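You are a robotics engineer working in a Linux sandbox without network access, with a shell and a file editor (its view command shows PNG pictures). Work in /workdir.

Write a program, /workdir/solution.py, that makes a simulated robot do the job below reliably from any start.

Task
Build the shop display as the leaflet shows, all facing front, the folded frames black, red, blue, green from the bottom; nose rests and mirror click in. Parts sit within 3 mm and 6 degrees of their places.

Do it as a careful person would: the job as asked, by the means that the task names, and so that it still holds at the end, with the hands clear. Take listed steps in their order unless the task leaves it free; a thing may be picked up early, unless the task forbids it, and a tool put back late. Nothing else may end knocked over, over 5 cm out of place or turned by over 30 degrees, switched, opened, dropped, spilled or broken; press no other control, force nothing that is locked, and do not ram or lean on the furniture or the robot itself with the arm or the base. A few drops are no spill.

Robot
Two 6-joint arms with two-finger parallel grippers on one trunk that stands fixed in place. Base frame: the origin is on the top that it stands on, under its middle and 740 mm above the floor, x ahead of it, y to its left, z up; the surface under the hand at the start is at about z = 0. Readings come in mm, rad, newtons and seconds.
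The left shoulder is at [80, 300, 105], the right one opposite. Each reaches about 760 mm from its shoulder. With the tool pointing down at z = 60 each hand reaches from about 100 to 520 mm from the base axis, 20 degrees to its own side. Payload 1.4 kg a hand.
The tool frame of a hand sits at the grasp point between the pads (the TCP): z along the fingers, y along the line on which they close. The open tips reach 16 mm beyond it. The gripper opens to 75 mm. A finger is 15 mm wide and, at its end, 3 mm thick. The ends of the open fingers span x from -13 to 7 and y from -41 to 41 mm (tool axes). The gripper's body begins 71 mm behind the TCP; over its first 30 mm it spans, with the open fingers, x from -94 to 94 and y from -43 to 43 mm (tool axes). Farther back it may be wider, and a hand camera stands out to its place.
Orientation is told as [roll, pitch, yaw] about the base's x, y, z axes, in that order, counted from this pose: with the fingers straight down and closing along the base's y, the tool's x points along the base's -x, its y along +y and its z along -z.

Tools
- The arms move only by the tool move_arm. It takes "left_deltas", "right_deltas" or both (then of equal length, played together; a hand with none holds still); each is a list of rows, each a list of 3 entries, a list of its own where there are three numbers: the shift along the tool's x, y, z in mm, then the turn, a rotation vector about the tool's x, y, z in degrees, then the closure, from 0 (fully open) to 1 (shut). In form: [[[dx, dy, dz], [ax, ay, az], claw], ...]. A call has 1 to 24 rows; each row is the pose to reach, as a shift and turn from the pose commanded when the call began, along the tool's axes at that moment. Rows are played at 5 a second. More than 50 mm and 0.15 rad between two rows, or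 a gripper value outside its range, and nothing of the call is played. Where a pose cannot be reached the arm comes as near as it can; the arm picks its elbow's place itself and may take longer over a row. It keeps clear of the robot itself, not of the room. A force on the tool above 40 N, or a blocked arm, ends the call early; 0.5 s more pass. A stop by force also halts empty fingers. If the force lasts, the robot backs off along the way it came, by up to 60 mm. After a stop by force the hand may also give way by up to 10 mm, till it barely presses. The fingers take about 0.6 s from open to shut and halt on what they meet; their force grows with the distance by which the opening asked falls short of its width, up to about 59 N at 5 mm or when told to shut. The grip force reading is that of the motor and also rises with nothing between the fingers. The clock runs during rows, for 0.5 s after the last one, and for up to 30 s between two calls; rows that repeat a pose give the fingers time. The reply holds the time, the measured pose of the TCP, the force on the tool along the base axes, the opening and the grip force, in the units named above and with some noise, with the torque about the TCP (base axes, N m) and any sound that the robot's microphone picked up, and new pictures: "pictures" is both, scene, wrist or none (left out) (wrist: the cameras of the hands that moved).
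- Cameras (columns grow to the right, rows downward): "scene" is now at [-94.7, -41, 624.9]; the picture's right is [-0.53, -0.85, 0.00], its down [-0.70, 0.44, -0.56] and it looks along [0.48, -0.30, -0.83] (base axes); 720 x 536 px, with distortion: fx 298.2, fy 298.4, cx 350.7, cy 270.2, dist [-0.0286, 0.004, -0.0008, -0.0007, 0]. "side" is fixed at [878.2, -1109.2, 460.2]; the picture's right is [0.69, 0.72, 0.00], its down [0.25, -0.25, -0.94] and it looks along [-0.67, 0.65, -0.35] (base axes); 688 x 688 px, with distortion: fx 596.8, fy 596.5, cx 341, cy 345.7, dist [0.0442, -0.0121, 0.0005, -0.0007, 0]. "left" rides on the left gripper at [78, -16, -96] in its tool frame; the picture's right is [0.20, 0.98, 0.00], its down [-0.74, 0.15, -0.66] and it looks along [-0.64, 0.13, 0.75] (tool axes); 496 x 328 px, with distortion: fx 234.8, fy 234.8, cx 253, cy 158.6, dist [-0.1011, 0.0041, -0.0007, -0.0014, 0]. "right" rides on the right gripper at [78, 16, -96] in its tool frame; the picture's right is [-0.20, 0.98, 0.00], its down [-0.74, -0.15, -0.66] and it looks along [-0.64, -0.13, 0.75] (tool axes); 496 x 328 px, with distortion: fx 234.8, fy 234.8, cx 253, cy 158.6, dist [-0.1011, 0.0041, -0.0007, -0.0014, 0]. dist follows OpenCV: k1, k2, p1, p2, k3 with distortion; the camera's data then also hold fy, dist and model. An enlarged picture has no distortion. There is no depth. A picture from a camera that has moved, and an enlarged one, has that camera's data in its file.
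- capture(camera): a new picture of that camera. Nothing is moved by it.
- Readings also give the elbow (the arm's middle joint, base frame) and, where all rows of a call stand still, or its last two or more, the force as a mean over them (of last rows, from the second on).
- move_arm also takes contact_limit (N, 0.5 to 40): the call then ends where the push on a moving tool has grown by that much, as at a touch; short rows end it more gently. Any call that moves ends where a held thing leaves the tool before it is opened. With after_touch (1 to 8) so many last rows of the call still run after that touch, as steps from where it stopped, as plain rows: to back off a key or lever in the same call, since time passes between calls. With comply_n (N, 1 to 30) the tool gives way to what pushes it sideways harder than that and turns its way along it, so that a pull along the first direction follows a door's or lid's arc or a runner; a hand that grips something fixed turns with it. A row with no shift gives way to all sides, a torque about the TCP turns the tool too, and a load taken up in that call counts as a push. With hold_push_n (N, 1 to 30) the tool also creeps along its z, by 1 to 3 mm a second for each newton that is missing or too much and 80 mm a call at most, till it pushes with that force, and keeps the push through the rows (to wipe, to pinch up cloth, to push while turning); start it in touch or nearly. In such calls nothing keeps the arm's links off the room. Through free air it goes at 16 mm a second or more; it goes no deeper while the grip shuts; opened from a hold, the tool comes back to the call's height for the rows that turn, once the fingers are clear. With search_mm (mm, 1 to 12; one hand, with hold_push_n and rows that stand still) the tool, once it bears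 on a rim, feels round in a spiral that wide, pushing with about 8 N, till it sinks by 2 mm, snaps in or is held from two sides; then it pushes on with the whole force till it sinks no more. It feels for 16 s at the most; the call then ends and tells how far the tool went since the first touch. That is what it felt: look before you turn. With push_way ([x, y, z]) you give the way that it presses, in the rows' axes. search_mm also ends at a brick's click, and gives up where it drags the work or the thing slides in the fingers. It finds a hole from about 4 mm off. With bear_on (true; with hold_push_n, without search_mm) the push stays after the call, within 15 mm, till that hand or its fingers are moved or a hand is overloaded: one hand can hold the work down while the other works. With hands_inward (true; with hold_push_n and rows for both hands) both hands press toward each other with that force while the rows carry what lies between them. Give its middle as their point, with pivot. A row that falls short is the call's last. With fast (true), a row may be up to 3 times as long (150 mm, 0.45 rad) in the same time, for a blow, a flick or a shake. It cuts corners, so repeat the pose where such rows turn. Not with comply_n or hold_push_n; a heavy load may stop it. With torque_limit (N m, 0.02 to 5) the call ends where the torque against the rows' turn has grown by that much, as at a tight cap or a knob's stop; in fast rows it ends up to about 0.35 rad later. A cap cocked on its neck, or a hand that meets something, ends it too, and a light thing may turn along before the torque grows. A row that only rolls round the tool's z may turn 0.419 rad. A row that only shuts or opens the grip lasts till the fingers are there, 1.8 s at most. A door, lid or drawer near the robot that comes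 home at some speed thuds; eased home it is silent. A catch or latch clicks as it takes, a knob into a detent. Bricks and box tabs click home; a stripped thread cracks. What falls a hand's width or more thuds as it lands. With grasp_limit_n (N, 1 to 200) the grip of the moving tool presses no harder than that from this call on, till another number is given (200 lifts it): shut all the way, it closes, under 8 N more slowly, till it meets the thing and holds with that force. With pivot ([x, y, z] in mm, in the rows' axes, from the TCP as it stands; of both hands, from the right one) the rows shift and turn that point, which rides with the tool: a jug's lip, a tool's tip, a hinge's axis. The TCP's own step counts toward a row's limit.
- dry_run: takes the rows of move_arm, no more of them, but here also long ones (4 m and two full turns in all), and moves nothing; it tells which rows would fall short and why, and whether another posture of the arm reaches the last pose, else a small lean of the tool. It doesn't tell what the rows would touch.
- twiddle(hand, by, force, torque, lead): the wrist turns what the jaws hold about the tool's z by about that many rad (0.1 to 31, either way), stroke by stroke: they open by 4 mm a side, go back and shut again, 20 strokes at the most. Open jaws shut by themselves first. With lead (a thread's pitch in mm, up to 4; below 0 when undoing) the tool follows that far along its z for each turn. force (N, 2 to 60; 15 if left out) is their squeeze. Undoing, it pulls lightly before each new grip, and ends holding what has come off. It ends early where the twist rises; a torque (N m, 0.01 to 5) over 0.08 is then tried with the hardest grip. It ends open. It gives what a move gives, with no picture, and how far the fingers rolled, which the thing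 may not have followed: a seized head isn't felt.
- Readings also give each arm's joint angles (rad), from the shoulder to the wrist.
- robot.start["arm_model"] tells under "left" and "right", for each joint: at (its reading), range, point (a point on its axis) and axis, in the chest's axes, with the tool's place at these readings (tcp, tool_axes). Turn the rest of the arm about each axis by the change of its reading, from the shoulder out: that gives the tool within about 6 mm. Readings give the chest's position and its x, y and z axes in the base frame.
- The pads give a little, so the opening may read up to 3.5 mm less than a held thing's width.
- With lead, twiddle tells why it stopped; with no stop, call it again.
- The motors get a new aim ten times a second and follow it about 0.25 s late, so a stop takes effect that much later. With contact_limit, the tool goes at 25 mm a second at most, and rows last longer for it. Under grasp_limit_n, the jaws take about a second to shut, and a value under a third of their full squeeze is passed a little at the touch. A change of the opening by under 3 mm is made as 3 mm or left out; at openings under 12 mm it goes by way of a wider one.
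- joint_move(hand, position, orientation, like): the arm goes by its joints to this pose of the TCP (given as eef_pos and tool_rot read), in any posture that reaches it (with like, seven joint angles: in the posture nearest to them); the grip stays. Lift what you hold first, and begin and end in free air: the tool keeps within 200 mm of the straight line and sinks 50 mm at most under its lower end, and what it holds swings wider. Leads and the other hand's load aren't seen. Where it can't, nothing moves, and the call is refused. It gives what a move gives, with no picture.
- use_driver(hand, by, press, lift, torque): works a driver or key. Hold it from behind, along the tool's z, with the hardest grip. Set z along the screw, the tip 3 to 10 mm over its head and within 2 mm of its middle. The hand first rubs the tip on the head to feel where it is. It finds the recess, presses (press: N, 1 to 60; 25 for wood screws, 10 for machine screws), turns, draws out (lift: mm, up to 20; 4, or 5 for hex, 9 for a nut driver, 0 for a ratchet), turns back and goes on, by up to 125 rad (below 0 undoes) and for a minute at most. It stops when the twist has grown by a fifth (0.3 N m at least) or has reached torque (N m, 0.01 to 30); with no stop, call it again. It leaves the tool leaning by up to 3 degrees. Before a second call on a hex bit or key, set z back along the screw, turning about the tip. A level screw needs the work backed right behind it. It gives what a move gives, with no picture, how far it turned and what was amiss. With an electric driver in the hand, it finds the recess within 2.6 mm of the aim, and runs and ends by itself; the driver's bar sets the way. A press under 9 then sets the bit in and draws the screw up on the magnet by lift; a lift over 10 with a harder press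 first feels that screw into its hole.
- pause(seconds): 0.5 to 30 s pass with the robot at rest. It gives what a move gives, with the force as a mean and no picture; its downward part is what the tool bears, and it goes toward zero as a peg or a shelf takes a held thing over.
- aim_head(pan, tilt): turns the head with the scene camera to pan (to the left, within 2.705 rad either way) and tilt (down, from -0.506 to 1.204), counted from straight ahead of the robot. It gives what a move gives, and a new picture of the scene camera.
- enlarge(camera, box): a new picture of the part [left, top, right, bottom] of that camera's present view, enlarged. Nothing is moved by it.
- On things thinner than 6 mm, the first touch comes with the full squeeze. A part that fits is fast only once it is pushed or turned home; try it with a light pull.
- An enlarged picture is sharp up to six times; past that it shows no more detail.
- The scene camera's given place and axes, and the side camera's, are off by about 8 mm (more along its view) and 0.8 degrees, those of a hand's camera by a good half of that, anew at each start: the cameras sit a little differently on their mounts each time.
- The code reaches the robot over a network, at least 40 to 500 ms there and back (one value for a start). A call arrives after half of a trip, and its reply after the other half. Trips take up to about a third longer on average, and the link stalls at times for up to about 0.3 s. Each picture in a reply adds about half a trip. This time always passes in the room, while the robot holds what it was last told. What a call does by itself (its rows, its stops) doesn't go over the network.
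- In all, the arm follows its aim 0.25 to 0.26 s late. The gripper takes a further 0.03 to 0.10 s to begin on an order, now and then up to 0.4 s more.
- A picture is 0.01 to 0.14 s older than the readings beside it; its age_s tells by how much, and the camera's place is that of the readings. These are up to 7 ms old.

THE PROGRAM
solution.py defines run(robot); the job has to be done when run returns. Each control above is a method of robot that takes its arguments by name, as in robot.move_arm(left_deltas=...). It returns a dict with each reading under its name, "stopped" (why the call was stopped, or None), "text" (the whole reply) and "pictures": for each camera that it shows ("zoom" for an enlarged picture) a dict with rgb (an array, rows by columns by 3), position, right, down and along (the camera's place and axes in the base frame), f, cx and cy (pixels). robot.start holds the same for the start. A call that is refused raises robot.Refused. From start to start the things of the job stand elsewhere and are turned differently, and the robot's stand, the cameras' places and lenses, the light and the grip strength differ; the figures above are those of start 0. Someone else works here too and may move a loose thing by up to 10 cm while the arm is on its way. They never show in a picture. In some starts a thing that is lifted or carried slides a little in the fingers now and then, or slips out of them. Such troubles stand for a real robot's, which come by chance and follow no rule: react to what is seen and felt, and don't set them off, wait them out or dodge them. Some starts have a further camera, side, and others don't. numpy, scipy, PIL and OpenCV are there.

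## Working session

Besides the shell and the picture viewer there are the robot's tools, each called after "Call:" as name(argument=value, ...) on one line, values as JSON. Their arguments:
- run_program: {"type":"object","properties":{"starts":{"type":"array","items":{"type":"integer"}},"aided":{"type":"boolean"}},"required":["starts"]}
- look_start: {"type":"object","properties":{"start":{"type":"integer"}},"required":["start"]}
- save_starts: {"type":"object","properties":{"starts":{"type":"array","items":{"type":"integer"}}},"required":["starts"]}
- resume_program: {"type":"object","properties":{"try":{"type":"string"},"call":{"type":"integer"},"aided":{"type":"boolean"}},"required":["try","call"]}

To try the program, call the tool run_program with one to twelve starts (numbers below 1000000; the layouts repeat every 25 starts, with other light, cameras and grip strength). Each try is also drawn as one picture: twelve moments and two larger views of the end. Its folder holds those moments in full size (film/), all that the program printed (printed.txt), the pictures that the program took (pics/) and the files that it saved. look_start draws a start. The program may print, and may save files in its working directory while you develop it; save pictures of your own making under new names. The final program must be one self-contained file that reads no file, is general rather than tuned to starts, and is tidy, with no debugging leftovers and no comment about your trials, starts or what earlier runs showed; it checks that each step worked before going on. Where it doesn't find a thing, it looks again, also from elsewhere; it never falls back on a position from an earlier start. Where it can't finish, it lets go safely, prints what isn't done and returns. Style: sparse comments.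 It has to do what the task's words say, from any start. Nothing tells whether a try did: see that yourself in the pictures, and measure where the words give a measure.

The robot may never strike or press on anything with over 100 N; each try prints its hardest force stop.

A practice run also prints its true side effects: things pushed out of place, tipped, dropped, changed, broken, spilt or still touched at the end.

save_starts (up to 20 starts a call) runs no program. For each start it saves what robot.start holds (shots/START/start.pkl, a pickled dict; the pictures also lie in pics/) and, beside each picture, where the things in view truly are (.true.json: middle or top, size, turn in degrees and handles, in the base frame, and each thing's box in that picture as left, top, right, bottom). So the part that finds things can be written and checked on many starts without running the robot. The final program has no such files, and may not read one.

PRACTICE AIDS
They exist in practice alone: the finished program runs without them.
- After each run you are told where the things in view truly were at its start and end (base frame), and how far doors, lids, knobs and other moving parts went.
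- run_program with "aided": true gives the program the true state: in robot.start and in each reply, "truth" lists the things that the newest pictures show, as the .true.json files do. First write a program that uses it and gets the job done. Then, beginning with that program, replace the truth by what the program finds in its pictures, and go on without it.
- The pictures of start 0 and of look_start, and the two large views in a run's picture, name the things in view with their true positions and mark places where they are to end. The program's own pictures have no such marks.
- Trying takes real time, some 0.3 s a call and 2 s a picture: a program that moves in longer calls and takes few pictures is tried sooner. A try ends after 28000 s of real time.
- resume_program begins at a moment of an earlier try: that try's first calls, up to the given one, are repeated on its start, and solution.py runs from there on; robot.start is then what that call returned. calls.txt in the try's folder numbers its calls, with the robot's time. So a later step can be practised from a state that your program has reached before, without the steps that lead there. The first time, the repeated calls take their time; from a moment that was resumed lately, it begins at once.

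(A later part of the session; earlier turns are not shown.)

```bash
cd /workdir && cat src/f_job.py
```

```text
# ---------------------------------------------------------------- how each part is held and fitted

PADS = np.array([[0, 0, 8.0]])
Grip = namedtuple('Grip', 'T thick gape')


def raised(T, height):
    return pose(UP * height) @ T


def backed(T, distance):
    return T @ pose([0, 0, -distance])


def leaned(part, T, degrees):
    """The part's pose with its front tipped up, and its lowest corner as high as before."""
    R = ry(-degrees)
    return T @ pose([-R[0, 2] * part.shape.middle[2], 0, part.shape.low[2] - (part.shape.hull.corners @ R[2]).min()], R)


def grips(pads, yaws, tilts, thick, gape, frame=np.eye(4)):
    """The plainest first: the tool's pose in the part's frame, the width between the pads, and the opening around it."""
    found = [(2 * k + 6 * i + abs(tilt - tilts[0]) / 3, pose(pad, rz(yaw) @ ry(tilt) @ DOWN) @ pose([0, 0, -8]))
             for k, pad in enumerate(pads) for i, yaw in enumerate(yaws) for tilt in tilts]
    return [Grip(frame @ T, thick, gape) for _, T in sorted(found, key=lambda grip: grip[0])]


class Way:
    """How a kind of part is handled.

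    back: how far the fingers reach over it; pull: the lift that frees it from its holder;
    entry: how far above its seat it first can touch; leans: the angles at which it goes in;
    play: how closely it is lined up; proud: how high it may stand once it is in;
    squeeze: the force of the grip; snaps: whether it is to click in.
    """

    def __init__(self, grips, back, pull, entry, leans=(0,), play=0.55, proud=2.8, squeeze=200, snaps=False):
        self.grips, self.back, self.pull, self.entry = grips, back, pull, entry
        self.leans, self.play, self.proud, self.squeeze, self.snaps = leans, play, proud, squeeze, snaps


WAYS = {
    'panel': Way(grips([(22, 0, 32), (-5, 0, 60)], [0], [0, 8, -8], 8, 26), 42, 26, 12),
    'shelf': Way(grips([(0, y, 10.5) for y in (0, -25, 25, -48, 48, -62)], [90, -90], [0, -10, 10, -20, 20, -28], 44, 55),
                 16, 16, 10.2, (0, 3, 6)),
    'rest': Way(grips([(0, 0, 16.5)], [90, -90], [0, -10, 10, -20], 11, 22) + grips([(-1.5, 0, 11)], [0], [-15, -10, -20, -25, -35], 20, 31),
                18, 14, 5, play=0.35, snaps=True),
    'plate': Way(grips([(0, 0, 29), (0, 25, 29)], [-90, 90], [0, -10, 10, -20, -30], 4, 16), 22, 20, 12),
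    'header': Way(grips([(0, 75, 55), (0, 86, 48)], [-90], [-65, -55, -75], 4, 20), 24, 26, 22),
    'mirror': Way(grips([(0, 8, 12), (0, 2, 22)], [-90], [-55, -50, -60], 7.4, 22, MIRROR_DISC), 25, 18, 12,
                  play=0.7, proud=6, snaps=True),
    'frame': Way(grips([(-6, y, 35) for y in (-48, 48, -58, 58)], [-90], [-15, -25, -5, -35, -45], 12.5, 23), 18, 12, 7, (0, 3, 6), squeeze=10),
}
HEADER_FROM_ABOVE = grips([(0, y, 60) for y in (-60, -45, -30, -15)], [90], [0, -10, -20], 4, 20)
GLIDE = np.array([1, 1, 0, 0, 0, 170])
OFFSETS = pixel_grid((-3, -3), (3.1, 3.1), 0.25)
HANDOVER = pose([320, -55, 90], rz(15))
SEATS = {
    'panel': [pose([-11.5, MIDDLE + side * PANEL_Y, 0]) for side in (1, -1)],
    'shelf': [pose([93.6 - RUN * level, MIDDLE, 16 + RISE * level]) for level in range(4)],
    'rest': [pose([12, 0, SLAB])] * 4,
    'plate': [pose([132, MIDDLE, -12])],
    'header': [pose([-127.5, MIDDLE, 139])],
    'mirror': [pose([-90, 100, 0])],
    'frame': [pose()] * 4,
}
CARRIERS = {'rest': 'shelf', 'frame': 'rest'}
SPOTS = {'shelf': [(x, -55, yaw) for yaw in (0, 40) for x in (235, 205, 265)],
         'frame': [(x, y, 90) for x in (215, 245) for y in range(-130, 41, 17)]}
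LOOKOUTS = [(300, -680), (380, -20), (210, -690), (380, -660), (300, -320), (220, -60)]
PARKED = {'right': np.array([-1.0, 0, 1.5, 1.4, 1.57, 0]), 'left': np.array([-0.4, 0, 1.5, 1.4, 1.57, 0])}


def kind_of(part):
    return 'frame' if part.name in FRAME_COLOURS else part.name


def way_of(part):
    return WAYS[kind_of(part)]


def kit(name):
    """New bodies for a thing, or for a holder with what it holds."""
    root = Node(name, None if name in KITS else SHAPES[name])
    return [Node(part, SHAPES[part], pose(place), root) for part, *place in KITS.get(name, [])] or [root]


def in_grip(part, shift, turn):
    """Covariance of a held part that may have shifted and turned, in the tool's axes, about the pads."""
    R, p = part.T[:3, :3], part.T[:3, 3] - [0, 0, 8]
    A = np.kron(np.eye(2), R.T)
    A[:3, 3:] = R.T @ np.cross(np.eye(3), p).T
    return A @ spread(shift, turn) @ A.T


def feet(part):
    corners = part.shape.hull.corners
    return corners[corners[:, 2] < part.shape.low[2] + 2.1]


def misfit(part, goal):
    """How far the part's feet lie from where they would be at the goal: the most sideways, and the mean height."""
    d = apply(part.world(), feet(part)) - apply(goal, feet(part))
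    return np.linalg.norm(d[:, :2], axis=1).max(), d[:, 2].mean()


def astray(part, goal):
    """How far the part's middle lies from where it would be at the goal, and by how many degrees it is turned."""
    d = step_of(goal @ pose(part.shape.middle), part.world() @ pose(part.shape.middle))
    return np.linalg.norm(d[:3]), math.degrees(np.linalg.norm(d[3:]))


# ---------------------------------------------------------------- the job

class Job:
    def __init__(self, robot):
        self.rig = Rig(robot)
        self.belief, self.things = self.rig.belief, self.rig.things
        self.right, self.left = self.rig.arms
        self.fitted, self.clicked, self.tries = {}, set(), Counter()
        self.unseen, self.missing = [], []
        self.origins, self.spare, self.rated = {}, {}, {}

    def say(self, *words):
        pass

    @property
    def plinth(self):
        return self.loose('plinth')[0]

    def loose(self, name):
        return [thing for thing in self.things if thing.name == name and thing not in self.fitted.values()]

    def seat(self, kind, level):
        return Node('seat', None, SEATS[kind][level], self.fitted[CARRIERS[kind], level] if kind in CARRIERS else self.plinth)

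    def other(self, arm):
        return self.left if arm is self.right else self.right

    def park(self, arm):
        if np.abs(arm.q - PARKED[arm.side]).max() > 0.1:
            arm.travel(PARKED[arm.side])

    # ------------------------------------------------------------ finding things

    def overlook(self, place):
        """Views of a place, with the right hand's camera brought over it if there is room."""
        rig, arm = self.rig, self.right
        away = unit((place - arm.chain.point[0]) * [1, 1, 0])
        R = rz(math.degrees(math.atan2(away[1], away[0]))) @ ry(-10) @ DOWN
        tall_things_known = all(len(bodies) < 3 for bodies in self.missing)
        for height in (150, 200, 250) if tall_things_known else (250,):
            q = arm.hand.joints(pose(place - 0.36 * height * away + UP * height, R))[0]
            with contextlib.suppress(Trouble):
                if arm.room(q, rig.obstacles(arm)) > 15:
                    arm.travel(q)
                    rig.call('pause', seconds=0.5)
                    return [rig.picture(arm.camera, place + 130 * np.vstack([np.eye(3), -np.eye(3)])[[0, 1, 3, 4]])]
        return []

    def vantages(self, first):
        """Views of the bench: as the arms stand, then with the right arm here and there."""
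        yield self.rig.survey()
        self.park(self.left)
        for place in [*first, *LOOKOUTS]:
            yield self.overlook(np.r_[place[:2], 0]) + self.rig.survey()

    def explore(self):
        """Finds what is missing, anywhere on the bench."""
        last_seen = [bodies[0].world()[:3, 3] for bodies in self.missing if bodies[0].world()[:2, 3].any()]
        for turn in (35, 180):
            for views in self.vantages(last_seen):
                for bodies in list(self.missing):
                    if self.rig.find(bodies, views, turn):
                        self.say('note', 'found', bodies[0].name, bodies[0].world()[:2, 3], heading(bodies[0].world())) if last_seen else 0
                        self.missing.remove(bodies)
                        self.things += bodies
                        for body in bodies[1:]:
                            self.belief.reset(body, spread([0.4, 0.4, 0.3], 0.4))
                if not self.missing:
                    return
        raise Trouble('could not find: ' + ', '.join(bodies[0].name for bodies in self.missing))

    def seek(self, part):
        """Looks from elsewhere at a part that was not seen in its place; if it is not there, it counts as missing."""
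        if part.parent:
            self.park(self.left)
            self.overlook(part.world()[:3, 3])
            if self.confirm(self.right, part):
                return
        self.things.remove(part)
        self.missing.append([part])
        part.attach(None)

    def glance(self, arm, target, yaw=0, tilt=0):
        """Looks down on things well known, which tells the arm's errors."""
        q = arm.hand.joints(pose(np.r_[target[:2], 150], rz(yaw) @ ry(tilt) @ DOWN))[0]
        if arm.room(q, self.rig.obstacles(arm)) < ROOM:
            self.park(self.other(arm))
        arm.travel(q)
        arm.settle(arm.q)
        self.rig.learn([self.rig.picture(arm.camera)], self.things)

    def confirm(self, arm, part):
        """Checks that the part is where it is thought to be, or near there."""
        held = isinstance(part.parent, Hand)
        for wide in (False, True):
            if held:
                self.belief.loosen(part, in_grip(part, [6, 0.5, 6], [1.5, 8, 1.5]) if wide else in_grip(part, [0.4, 0.1, 0.4], [0.2, 0.5, 0.2]))
            elif wide:
                self.belief.loosen(part, spread([8, 8, 2], [2, 2, 6]) if part.parent else spread([8, 8, 0.5], [1, 1, 6]))
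            if self.rig.look(arm, part).firmness(part) > 0.45:
                return True
        self.belief.reset(part, in_grip(part, [1.5, 0.3, 1.5], [0.5, 2, 0.5]) if held else spread(1, 1))
        return False

    # ------------------------------------------------------------ choosing grips

    def rate(self, arm, part, grip, T, lift, floor=0):
        """Room, up to 7, that a grip leaves with the part at T: lifted, set down, and let go. It stops at the floor."""
        obstacles = self.rig.obstacles(arm, [part] + self.right.bodies() + self.left.bodies())
        merit, q = 7, None
        for at, back, width in ((raised(T, lift), 0, grip.thick), (T, 0, grip.gape), (T, way_of(part).back, grip.gape)):
            q, miss = arm.hand.joints(backed(at @ grip.T, back), q)
            merit = min(merit, 0.5 * arm.slack(q), 20 * (q[2] - 0.5), 7.5 - miss if back else 120 * arm.chain.margin(q) + 0.5 - 10 * miss)
            if merit > floor:
                outline = arm.outline(q, width)
                merit = min(merit, distance(outline[:4], obstacles + [(part.shape, at)], 8), 4 * distance(outline[4:], obstacles, 8) + 2)
            if merit <= floor:
                break
        return merit

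    def rate_seat(self, arm, part, grip, T):
        """The like room at a seat, and the lean of the part that gives it."""
        way, key = way_of(part), (arm, len(self.things), grip.T.tobytes(), T.tobytes())
        if key not in self.rated:
            best = 0, 0
            for lean in way.leans:
                if best[0] < 7 - lean / 3:
                    best = max(best, (self.rate(arm, part, grip, leaned(part, T, lean), way.entry + 2.5, best[0]) - lean / 3, lean))
            if way.snaps and best[0]:
                best = min(best[0], arm.strength(arm.hand.joints(T @ grip.T)[0], T[:3, 3]) / 6), 0
            self.rated[key] = best
        return self.rated[key]

    def choose(self, arm, part, start, end, options=None):
        """The room and the grip with which the part is best taken at one pose and set at another."""
        way, best = way_of(part), (0.5, None)
        for grip in options or way.grips:
            floor = best[0] + 0.3
            merit = self.rate_seat(arm, part, grip, end)[0] if floor < 7 else 0
            if merit > floor:
                merit = min(merit, self.rate(arm, part, grip, start, way.pull, floor))
            if merit > floor:
                best = merit, grip
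        return best

    def spots(self, part):
        """Free places where the part may be set down for a while."""
        def free(spot):
            holder = next((thing for thing in self.things if spot.parent and thing.parent is spot.parent), None)
            others = [(thing.shape, raised(thing.world(), 20)) for thing in self.things if thing not in (part, holder)]
            return distance([(part.shape, raised(spot.world(), 20))], others, 14) > 13

        spots = [Node('spot', None, pose([x, y, 0], rz(yaw))) for x, y, yaw in SPOTS.get(kind_of(part), [])]
        return list(filter(free, spots + [spot for taken, spot in self.origins.items() if taken.name == part.name]))

    def detour(self, part, rating, floor):
        """The room, hand, grip and spot for moving the part to where the rating is better than the floor."""
        best = floor, None, None, None
        for spot in self.spots(part):
            there = rating(spot.world()) if best[0] < 5 else 0
            for arm in self.rig.arms:
                if there > best[0] + 0.3:
                    merit, grip = self.choose(arm, part, part.world(), spot.world())
                    best = max(best, (min(merit, there), arm, grip, spot), key=lambda plan: plan[0])
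        return best

    # ------------------------------------------------------------ handling

    def grasp(self, arm, part, grip):
        """Closes the hand on the part."""
        if not grip:
            raise Trouble(f'no grip reaches the {part.name}')
        way = way_of(part)
        if arm.opening > grip.gape + 4:
            arm.grip(grip.gape)
        arm.width = grip.gape
        arm.travel(arm.reached([backed(part.world() @ grip.T, way.back + more) for more in (22, 12, 5)]))
        arm.settle(arm.q)
        for back, tolerance in ((way.back, 2), (0, 1)):
            if not self.confirm(arm, part):
                self.unseen += [] if isinstance(part.parent, Hand) else [part]
                raise Trouble(f'the {part.name} is not where it was seen')
            goal = backed(part.world() @ grip.T, back)
            arm.slide(backed(goal, 1.5))
            arm.trim(goal, goal[:3, 2], PADS, tolerance)
        self.say('grasp', part.name, step_of(part.world() @ grip.T, arm.hand.T))
        arm.grip(0, way.squeeze)
        self.say('closed', arm.opening)
        if not max(grip.thick - 4.5, 0.4 * grip.thick) < arm.opening < grip.thick + 4:
            arm.grip(grip.gape)
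            arm.slide(backed(arm.hand.T, way.back))
            raise Trouble(f'the fingers missed the {part.name}')
        off = step_of(part.world() @ grip.T, arm.hand.T) * [1, 0, 1, 0, 1, 0]
        if not isinstance(part.parent, Hand):
            self.origins[part] = Node('spot', None, part.T, part.parent)
        part.parent, part.T, arm.load, arm.hold = arm.hand, inv(moved(grip.T, off)), part, grip
        self.belief.reset(part, in_grip(part, [0.8, 0.4, 0.8], [1, 1.2, 1]))

    def pick(self, arm, part, grip):
        self.park(self.other(arm))
        self.grasp(arm, part, grip)
        arm.slide(raised(arm.hand.T, way_of(part).pull), 2.5)
        if not self.confirm(arm, part) and not arm.holds():
            raise Trouble(f'the {part.name} did not come along')
        self.say('held', step_of(inv(grip.T), part.T))

    def release(self, arm):
        """Lets go of the load and draws the fingers back."""
        back, arm.load = way_of(arm.load).back, None
        arm.grip(arm.hold.thick)
        arm.grip(arm.hold.gape)
        arm.slide(backed(arm.hand.T, back))

    def leave(self, arm, seat):
        """Leaves the load in its seat and sees where it has come to rest."""
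        part = arm.load
        part.parent, part.T = seat.parent, seat.T.copy()
        self.belief.reset(part, spread(1.5, 1.5))
        self.release(arm)
        if part not in self.clicked and not self.confirm(arm, part):
            self.unseen.append(part)
            raise Trouble(f'the {part.name} is not where it was put')
        self.say('seated', part.name, step_of(seat.T, part.T), 1.0, self.rig.heard)

    def insert(self, arm, seat):
        """Lines the load up over its seat and lowers it in; where it lands on the rim, the next try goes beside that."""
        part, way = arm.load, way_of(arm.load)
        lean = self.rate_seat(arm, part, arm.hold._replace(T=inv(part.T)), seat.world())[1]
        rim = way.entry if seat.parent and kind_of(part) != 'frame' else 0
        odds = np.exp(-(OFFSETS ** 2).sum(-1) / 2)

        def goal(height):
            return raised(leaned(part, seat.world(), lean), height)

        def look():
            before = inv(seat.world()) @ part.world()
            if seat.parent:
                self.belief.loosen(seat.line()[-1], spread([0.2, 0.2, 0], [0, 0, 0.08]))
            if not self.confirm(arm, part):
                self.say('lost sight')
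            if not arm.holds():
                raise Trouble(f'the {part.name} has slipped out of the fingers')
            return misfit(part, seat.world() @ before)[0]

        def hover(offset):
            """The tool's pose from which a dip brings the part to its seat, and the angle of a dip by one millimetre."""
            q = arm.hand.joints(pose(np.r_[offset, 0]) @ goal(max(rim - 1, 0)) @ inv(part.T), arm.q)[0]
            heights = [apply(arm.hand.links(q - np.eye(6)[1] * angle)[1] @ part.T, feet(part))[:, 2] for angle in (0, 0.01)]
            angle = 0.01 / (heights[1] - heights[0]).mean()
            return arm.hand.links(q - np.eye(6)[1] * angle * 4.5)[1], angle

        arm.travel(arm.reached([goal(way.entry + more) @ inv(part.T) for more in (12, 8, 5)]))
        arm.settle(arm.q, 1.7)
        look()
        arm.slide(raised(hover(np.zeros(2))[0], 1))
        for attempt in range(9):
            offset = OFFSETS[np.unravel_index(cv2.blur(odds, (5, 5)).argmax(), odds.shape)] * (rim > 0)
            for tolerance in (1, 0.7, 0.7) if seat.parent else ():
                arm.trim(hover(offset)[0], -UP, apply(part.T, feet(part)), tolerance, dipping=True)
                if look() < 0.7:
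                    break
            T, angle = hover(offset)
            arm.trim(T, -UP, apply(part.T, feet(part)), way.play if seat.parent else 1.5, dipping=True)
            self.say('hover', lean, offset, step_of(T, arm.hand.T), self.belief.doubt(part, seat))
            arm.dip(angle * misfit(part, goal(max(rim - 3, -1.5)))[1])
            landed = (apply(part.world(), feet(part)) - apply(goal(0), feet(part))).mean(0)
            self.say('dipped', landed - UP * rim, arm.force)
            if not rim and landed[2] < way.proud and (not seat.parent or misfit(part, goal(0))[0] < 1 + 0.25 * attempt):
                return
            if rim and landed[2] < rim - 1.2:
                if part.name == 'header':
                    rim = 0  # it can slide along its slots, so it is lined up anew just above their floor
                    arm.slide(raised(hover(np.zeros(2))[0], 1), 1.5)
                    continue
                arm.slide(goal(-1) @ inv(part.T), 1.5)
                self.say('lowered', step_of(goal(0), part.world()), arm.force)
                if misfit(part, goal(0))[1] < way.proud:
                    return
            odds[np.abs(OFFSETS - landed[:2]).max(-1) < 0.65] *= 0.3
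            if misfit(part, goal(rim))[1] < -3:
                arm.slide(raised(arm.hand.T, -misfit(part, goal(rim))[1]))
            arm.dip(-angle * 4)
        raise Trouble(f'the {part.name} does not go in')

    def press(self, arm):
        """Pushes the load down, each time harder, till it is heard to snap in."""
        part = arm.load
        for force in (14, 20, 26, 32, 38, 44, 0, 32, 44):
            if 'snap' in self.rig.heard:
                break
            if force:
                arm.push(force, part.world()[:3, 3])
                self.say('press', force, part.world()[:3, 3], arm.force, self.rig.heard)
            else:
                arm.grip(arm.hold.thick + 4)
                arm.grip(0, way_of(part).squeeze)
        if 'snap' in self.rig.heard:
            self.clicked.add(part)

    def make_room(self, arm, seat):
        """Tugs the plinth along, by the panel just set into it, if the top shelf would come too near the shoulder."""
        base, force = self.plinth.parent, 15
        home, yaw = base.T[:3, 3].copy(), heading(base.T)
        if home[0] - home[1] + 4 * yaw > 630 and home[1] - 4 * yaw < -320:
            return
        shift = np.array([max(302 - home[0], 0), min(-343 - home[1], 0), 0])
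        goal, hold = pose(home + shift * min(1, 37 / max(np.linalg.norm(shift), 1)), rz(2)), inv(base.T) @ arm.hand.T
        arm.load.parent, arm.load.T = seat.parent, seat.T.copy()
        self.belief.reset(arm.load, spread(0.5, 0.5))
        for _ in range(30):
            rest, before = gap(base.T, goal) * GLIDE, arm.hand.T
            if np.linalg.norm(rest) < 8 or force > 40:
                break
            pull = force * unit(rest) * GLIDE
            arm.tug(base.T @ hold, pull[:3], pull[5] + np.cross(base.T[:3, 3] - before[:3, 3], pull[:3])[2])
            base.T = nudge(base.T, gap(before, arm.hand.T) * [1, 1, 0, 0, 0, 0])
            self.belief.loosen(base, spread([3, 3, 0], [0, 0, 1.5]))
            self.rig.look(arm, self.plinth)
            gone = np.linalg.norm(rest - gap(base.T, goal) * GLIDE)
            self.say('haul', force, 'gone', gone, base.T[:3, 3], heading(base.T), step_of(arm.load.world() @ arm.hold.T, arm.hand.T), self.rig.heard)
            force += np.clip(0.5 * (6 - gone), -2.5, 2.5)

    def set_down(self, arm, spot=None):
        """Puts the load on a spot; without one, on the free spot that is reached best."""
        part, grip = arm.load, arm.hold._replace(T=inv(arm.load.T))
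        spot = spot or max(self.spots(part), key=lambda spot: self.rate_seat(arm, part, grip, spot.world())[0], default=None)
        if not spot:
            raise Trouble(f'there is no place to put the {part.name}')
        self.insert(arm, spot)
        self.leave(arm, spot)

    def shift(self, part, rating, floor):
        """Moves the part to a spot with a better rating, if there is one."""
        merit, arm, grip, spot = self.detour(part, rating, floor)
        if arm:
            self.say('relay', merit, spot.world()[:3, 3], heading(spot.world()))
            self.pick(arm, part, grip)
            self.set_down(arm, spot)

    def fetch(self, arm, parts, seat):
        """Picks the first of the parts for which there is room; if need be, one is moved to a better place first."""
        def rating(part, T):
            return self.choose(arm, part, T, seat.world())[0]

        merits = []
        while len(merits) < len(parts) and max(merits, default=0) < 5:
            merits.append(rating(parts[len(merits)], parts[len(merits)].world()))
        part = parts[int(np.argmax(merits))]
        self.say('plan', part.name, max(merits), part.world()[:3, 3])
        if max(merits) < 4 and part.name in ('shelf', 'rest'):
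            self.shift(part, lambda T: rating(part, T), max(merits) + 1)
        self.pick(arm, part, self.choose(arm, part, part.world(), seat.world())[1])

    def hand_over(self, part, seat):
        """The right hand takes the header from its holder and gives it to the left one, which alone reaches its seat."""
        if not self.right.load:
            self.pick(self.right, part, self.choose(self.right, part, part.world(), HANDOVER, HEADER_FROM_ABOVE)[1])
        self.park(self.left)
        self.right.travel(self.right.hand.joints(HANDOVER @ inv(part.T))[0])
        self.right.settle(self.right.q)
        self.grasp(self.left, part, self.choose(self.left, part, part.world(), seat.world())[1])
        self.release(self.right)

    def queue(self, kind, level):
        """The loose parts for a seat, the farthest first, but for the one that is best kept for the top seat."""
        parts = sorted(self.loose(FRAME_COLOURS[level] if kind == 'frame' else kind), key=lambda part: -part.world()[0, 3])
        if kind not in ('shelf', 'rest'):
            return parts
        if kind not in self.spare:
            top = self.seat(kind, 3).world()
            self.spare[kind] = max(parts[::-1], key=lambda part: self.choose(self.right, part, part.world(), top)[0])
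        others = [part for part in parts if part is not self.spare[kind]]
        return others if others and (kind == 'shelf' or level) else sorted(parts, key=lambda part: part not in others)

    def sits(self, part, seat):
        """Whether the part is home; after every placing that was not, a little more is let pass."""
        shift, turn = astray(part, seat.world())
        if way_of(part).snaps:
            return part in self.clicked
        return shift < 1.5 + 0.4 * self.tries[part] and turn < 3 + self.tries[part]

    # ------------------------------------------------------------ the leaflet's steps

    def expect(self, *names):
        self.missing += map(kit, names)

    def calibrate(self):
        shelves = np.mean([shelf.world()[:3, 3] for shelf in self.loose('shelf')], 0)
        self.glance(self.left, self.loose('strip')[0].world()[:3, 3] + [30, 40, 0], -40)
        self.glance(self.left, shelves + [0, 60, 0], -95, -25)
        self.park(self.left)
        self.glance(self.right, shelves)
        self.glance(self.right, apply(self.plinth.world(), [-20, 0, 0]), 40)

    def install(self, kind, level):
        """Fits a part to a seat. One that is there already but does not sit well is taken out and fitted anew."""
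        arm, seat = self.left if kind in ('header', 'mirror') else self.right, self.seat(kind, level)
        there = [part for part in self.things if kind_of(part) == kind and part.parent is seat.parent and astray(part, seat.world())[0] < 25]
        if not (there and self.sits(there[0], seat)):
            if kind == 'header' and not there and not arm.load:
                self.hand_over(self.loose(kind)[0], seat)
            if not arm.load:
                self.fetch(arm, there or self.queue(kind, level), seat)
            self.park(self.other(arm))
            there, self.rig.heard = [arm.load], ''
            self.insert(arm, seat)
            if WAYS[kind].snaps:
                self.press(arm)
            if (kind, level) == ('panel', 1):
                with contextlib.suppress(Trouble):
                    self.make_room(arm, seat)
            self.tries[arm.load] += 1
            self.leave(arm, seat)
        if not self.sits(there[0], seat):
            raise Trouble(f'the {there[0].name} does not sit well')
        self.fitted[kind, level] = there[0]
        self.belief.reset(there[0], spread(0.3, 0.3))

    def stage(self, level):
        """Brings a frame that the header would put out of reach to the free bench on the other side."""
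        part, seat = self.loose(FRAME_COLOURS[level])[0], self.seat('frame', level).world()

        def rating(T):
            self.things += [Node(name, SHAPES[name], SEATS[name][0], self.plinth) for name in ('header', 'mirror')]
            merit = self.choose(self.right, part, T, seat)[0]
            del self.things[-2:]
            return merit

        merit = rating(part.world())
        self.say('later', part.name, merit)
        if merit < 6:
            self.shift(part, rating, merit + 0.7)

    def steps(self):
        def all_of(kind):
            return [('install', kind, level) for level in range(len(SEATS[kind]))]

        return [('expect', 'strip', 'plinth', 'rack', *['shelf'] * 4, 'header', 'plate'), ('calibrate',),
                *all_of('panel'), *all_of('shelf'), *all_of('rest'), *all_of('plate'),
                ('expect', *FRAME_COLOURS), *[('stage', level) for level in range(4)],
                *all_of('header'), *all_of('mirror'), *all_of('frame')]

    # ------------------------------------------------------------ when things go wrong

    def withdraw(self, arm):
        """Gets the hand clear of what it was at; a load that is gone is taken to be back where it came from."""
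        part = arm.load
        if part and (part.parent is not arm.hand or not arm.holds()):
            if part.parent is arm.hand:
                part.parent, part.T = self.origins[part].parent, self.origins[part].T
                self.belief.reset(part, spread(1.5, 1.5))
                self.unseen.append(part)
            self.release(arm)
        if arm.room(arm.q, self.rig.obstacles(arm)) < 8:
            with contextlib.suppress(Trouble):
                arm.slide(raised(arm.hand.T, 20) if arm.load else backed(arm.hand.T, 20))

    def recover(self):
        self.rated.clear()
        self.rig.call('pause', seconds=1)
        for arm in self.right, self.left:
            self.withdraw(arm)
        for arm in self.rig.arms:
            if arm.load and kind_of(arm.load) in ('shelf', 'rest', 'frame'):
                self.set_down(arm)
        while self.unseen:
            self.seek(self.unseen[0])
            del self.unseen[0]

    def attempt(self, name, *arguments):
        """Does a step, anew after every trouble; tells whether it came off."""
        for k in range(6):
            try:
                if k:
                    self.recover()
                if self.missing:
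                    self.explore()
                getattr(self, name)(*arguments)
                return True
            except (Trouble, self.rig.robot.Refused) as trouble:
                self.say('trouble', trouble)
                print(f'trouble: {trouble}')
        return False
```

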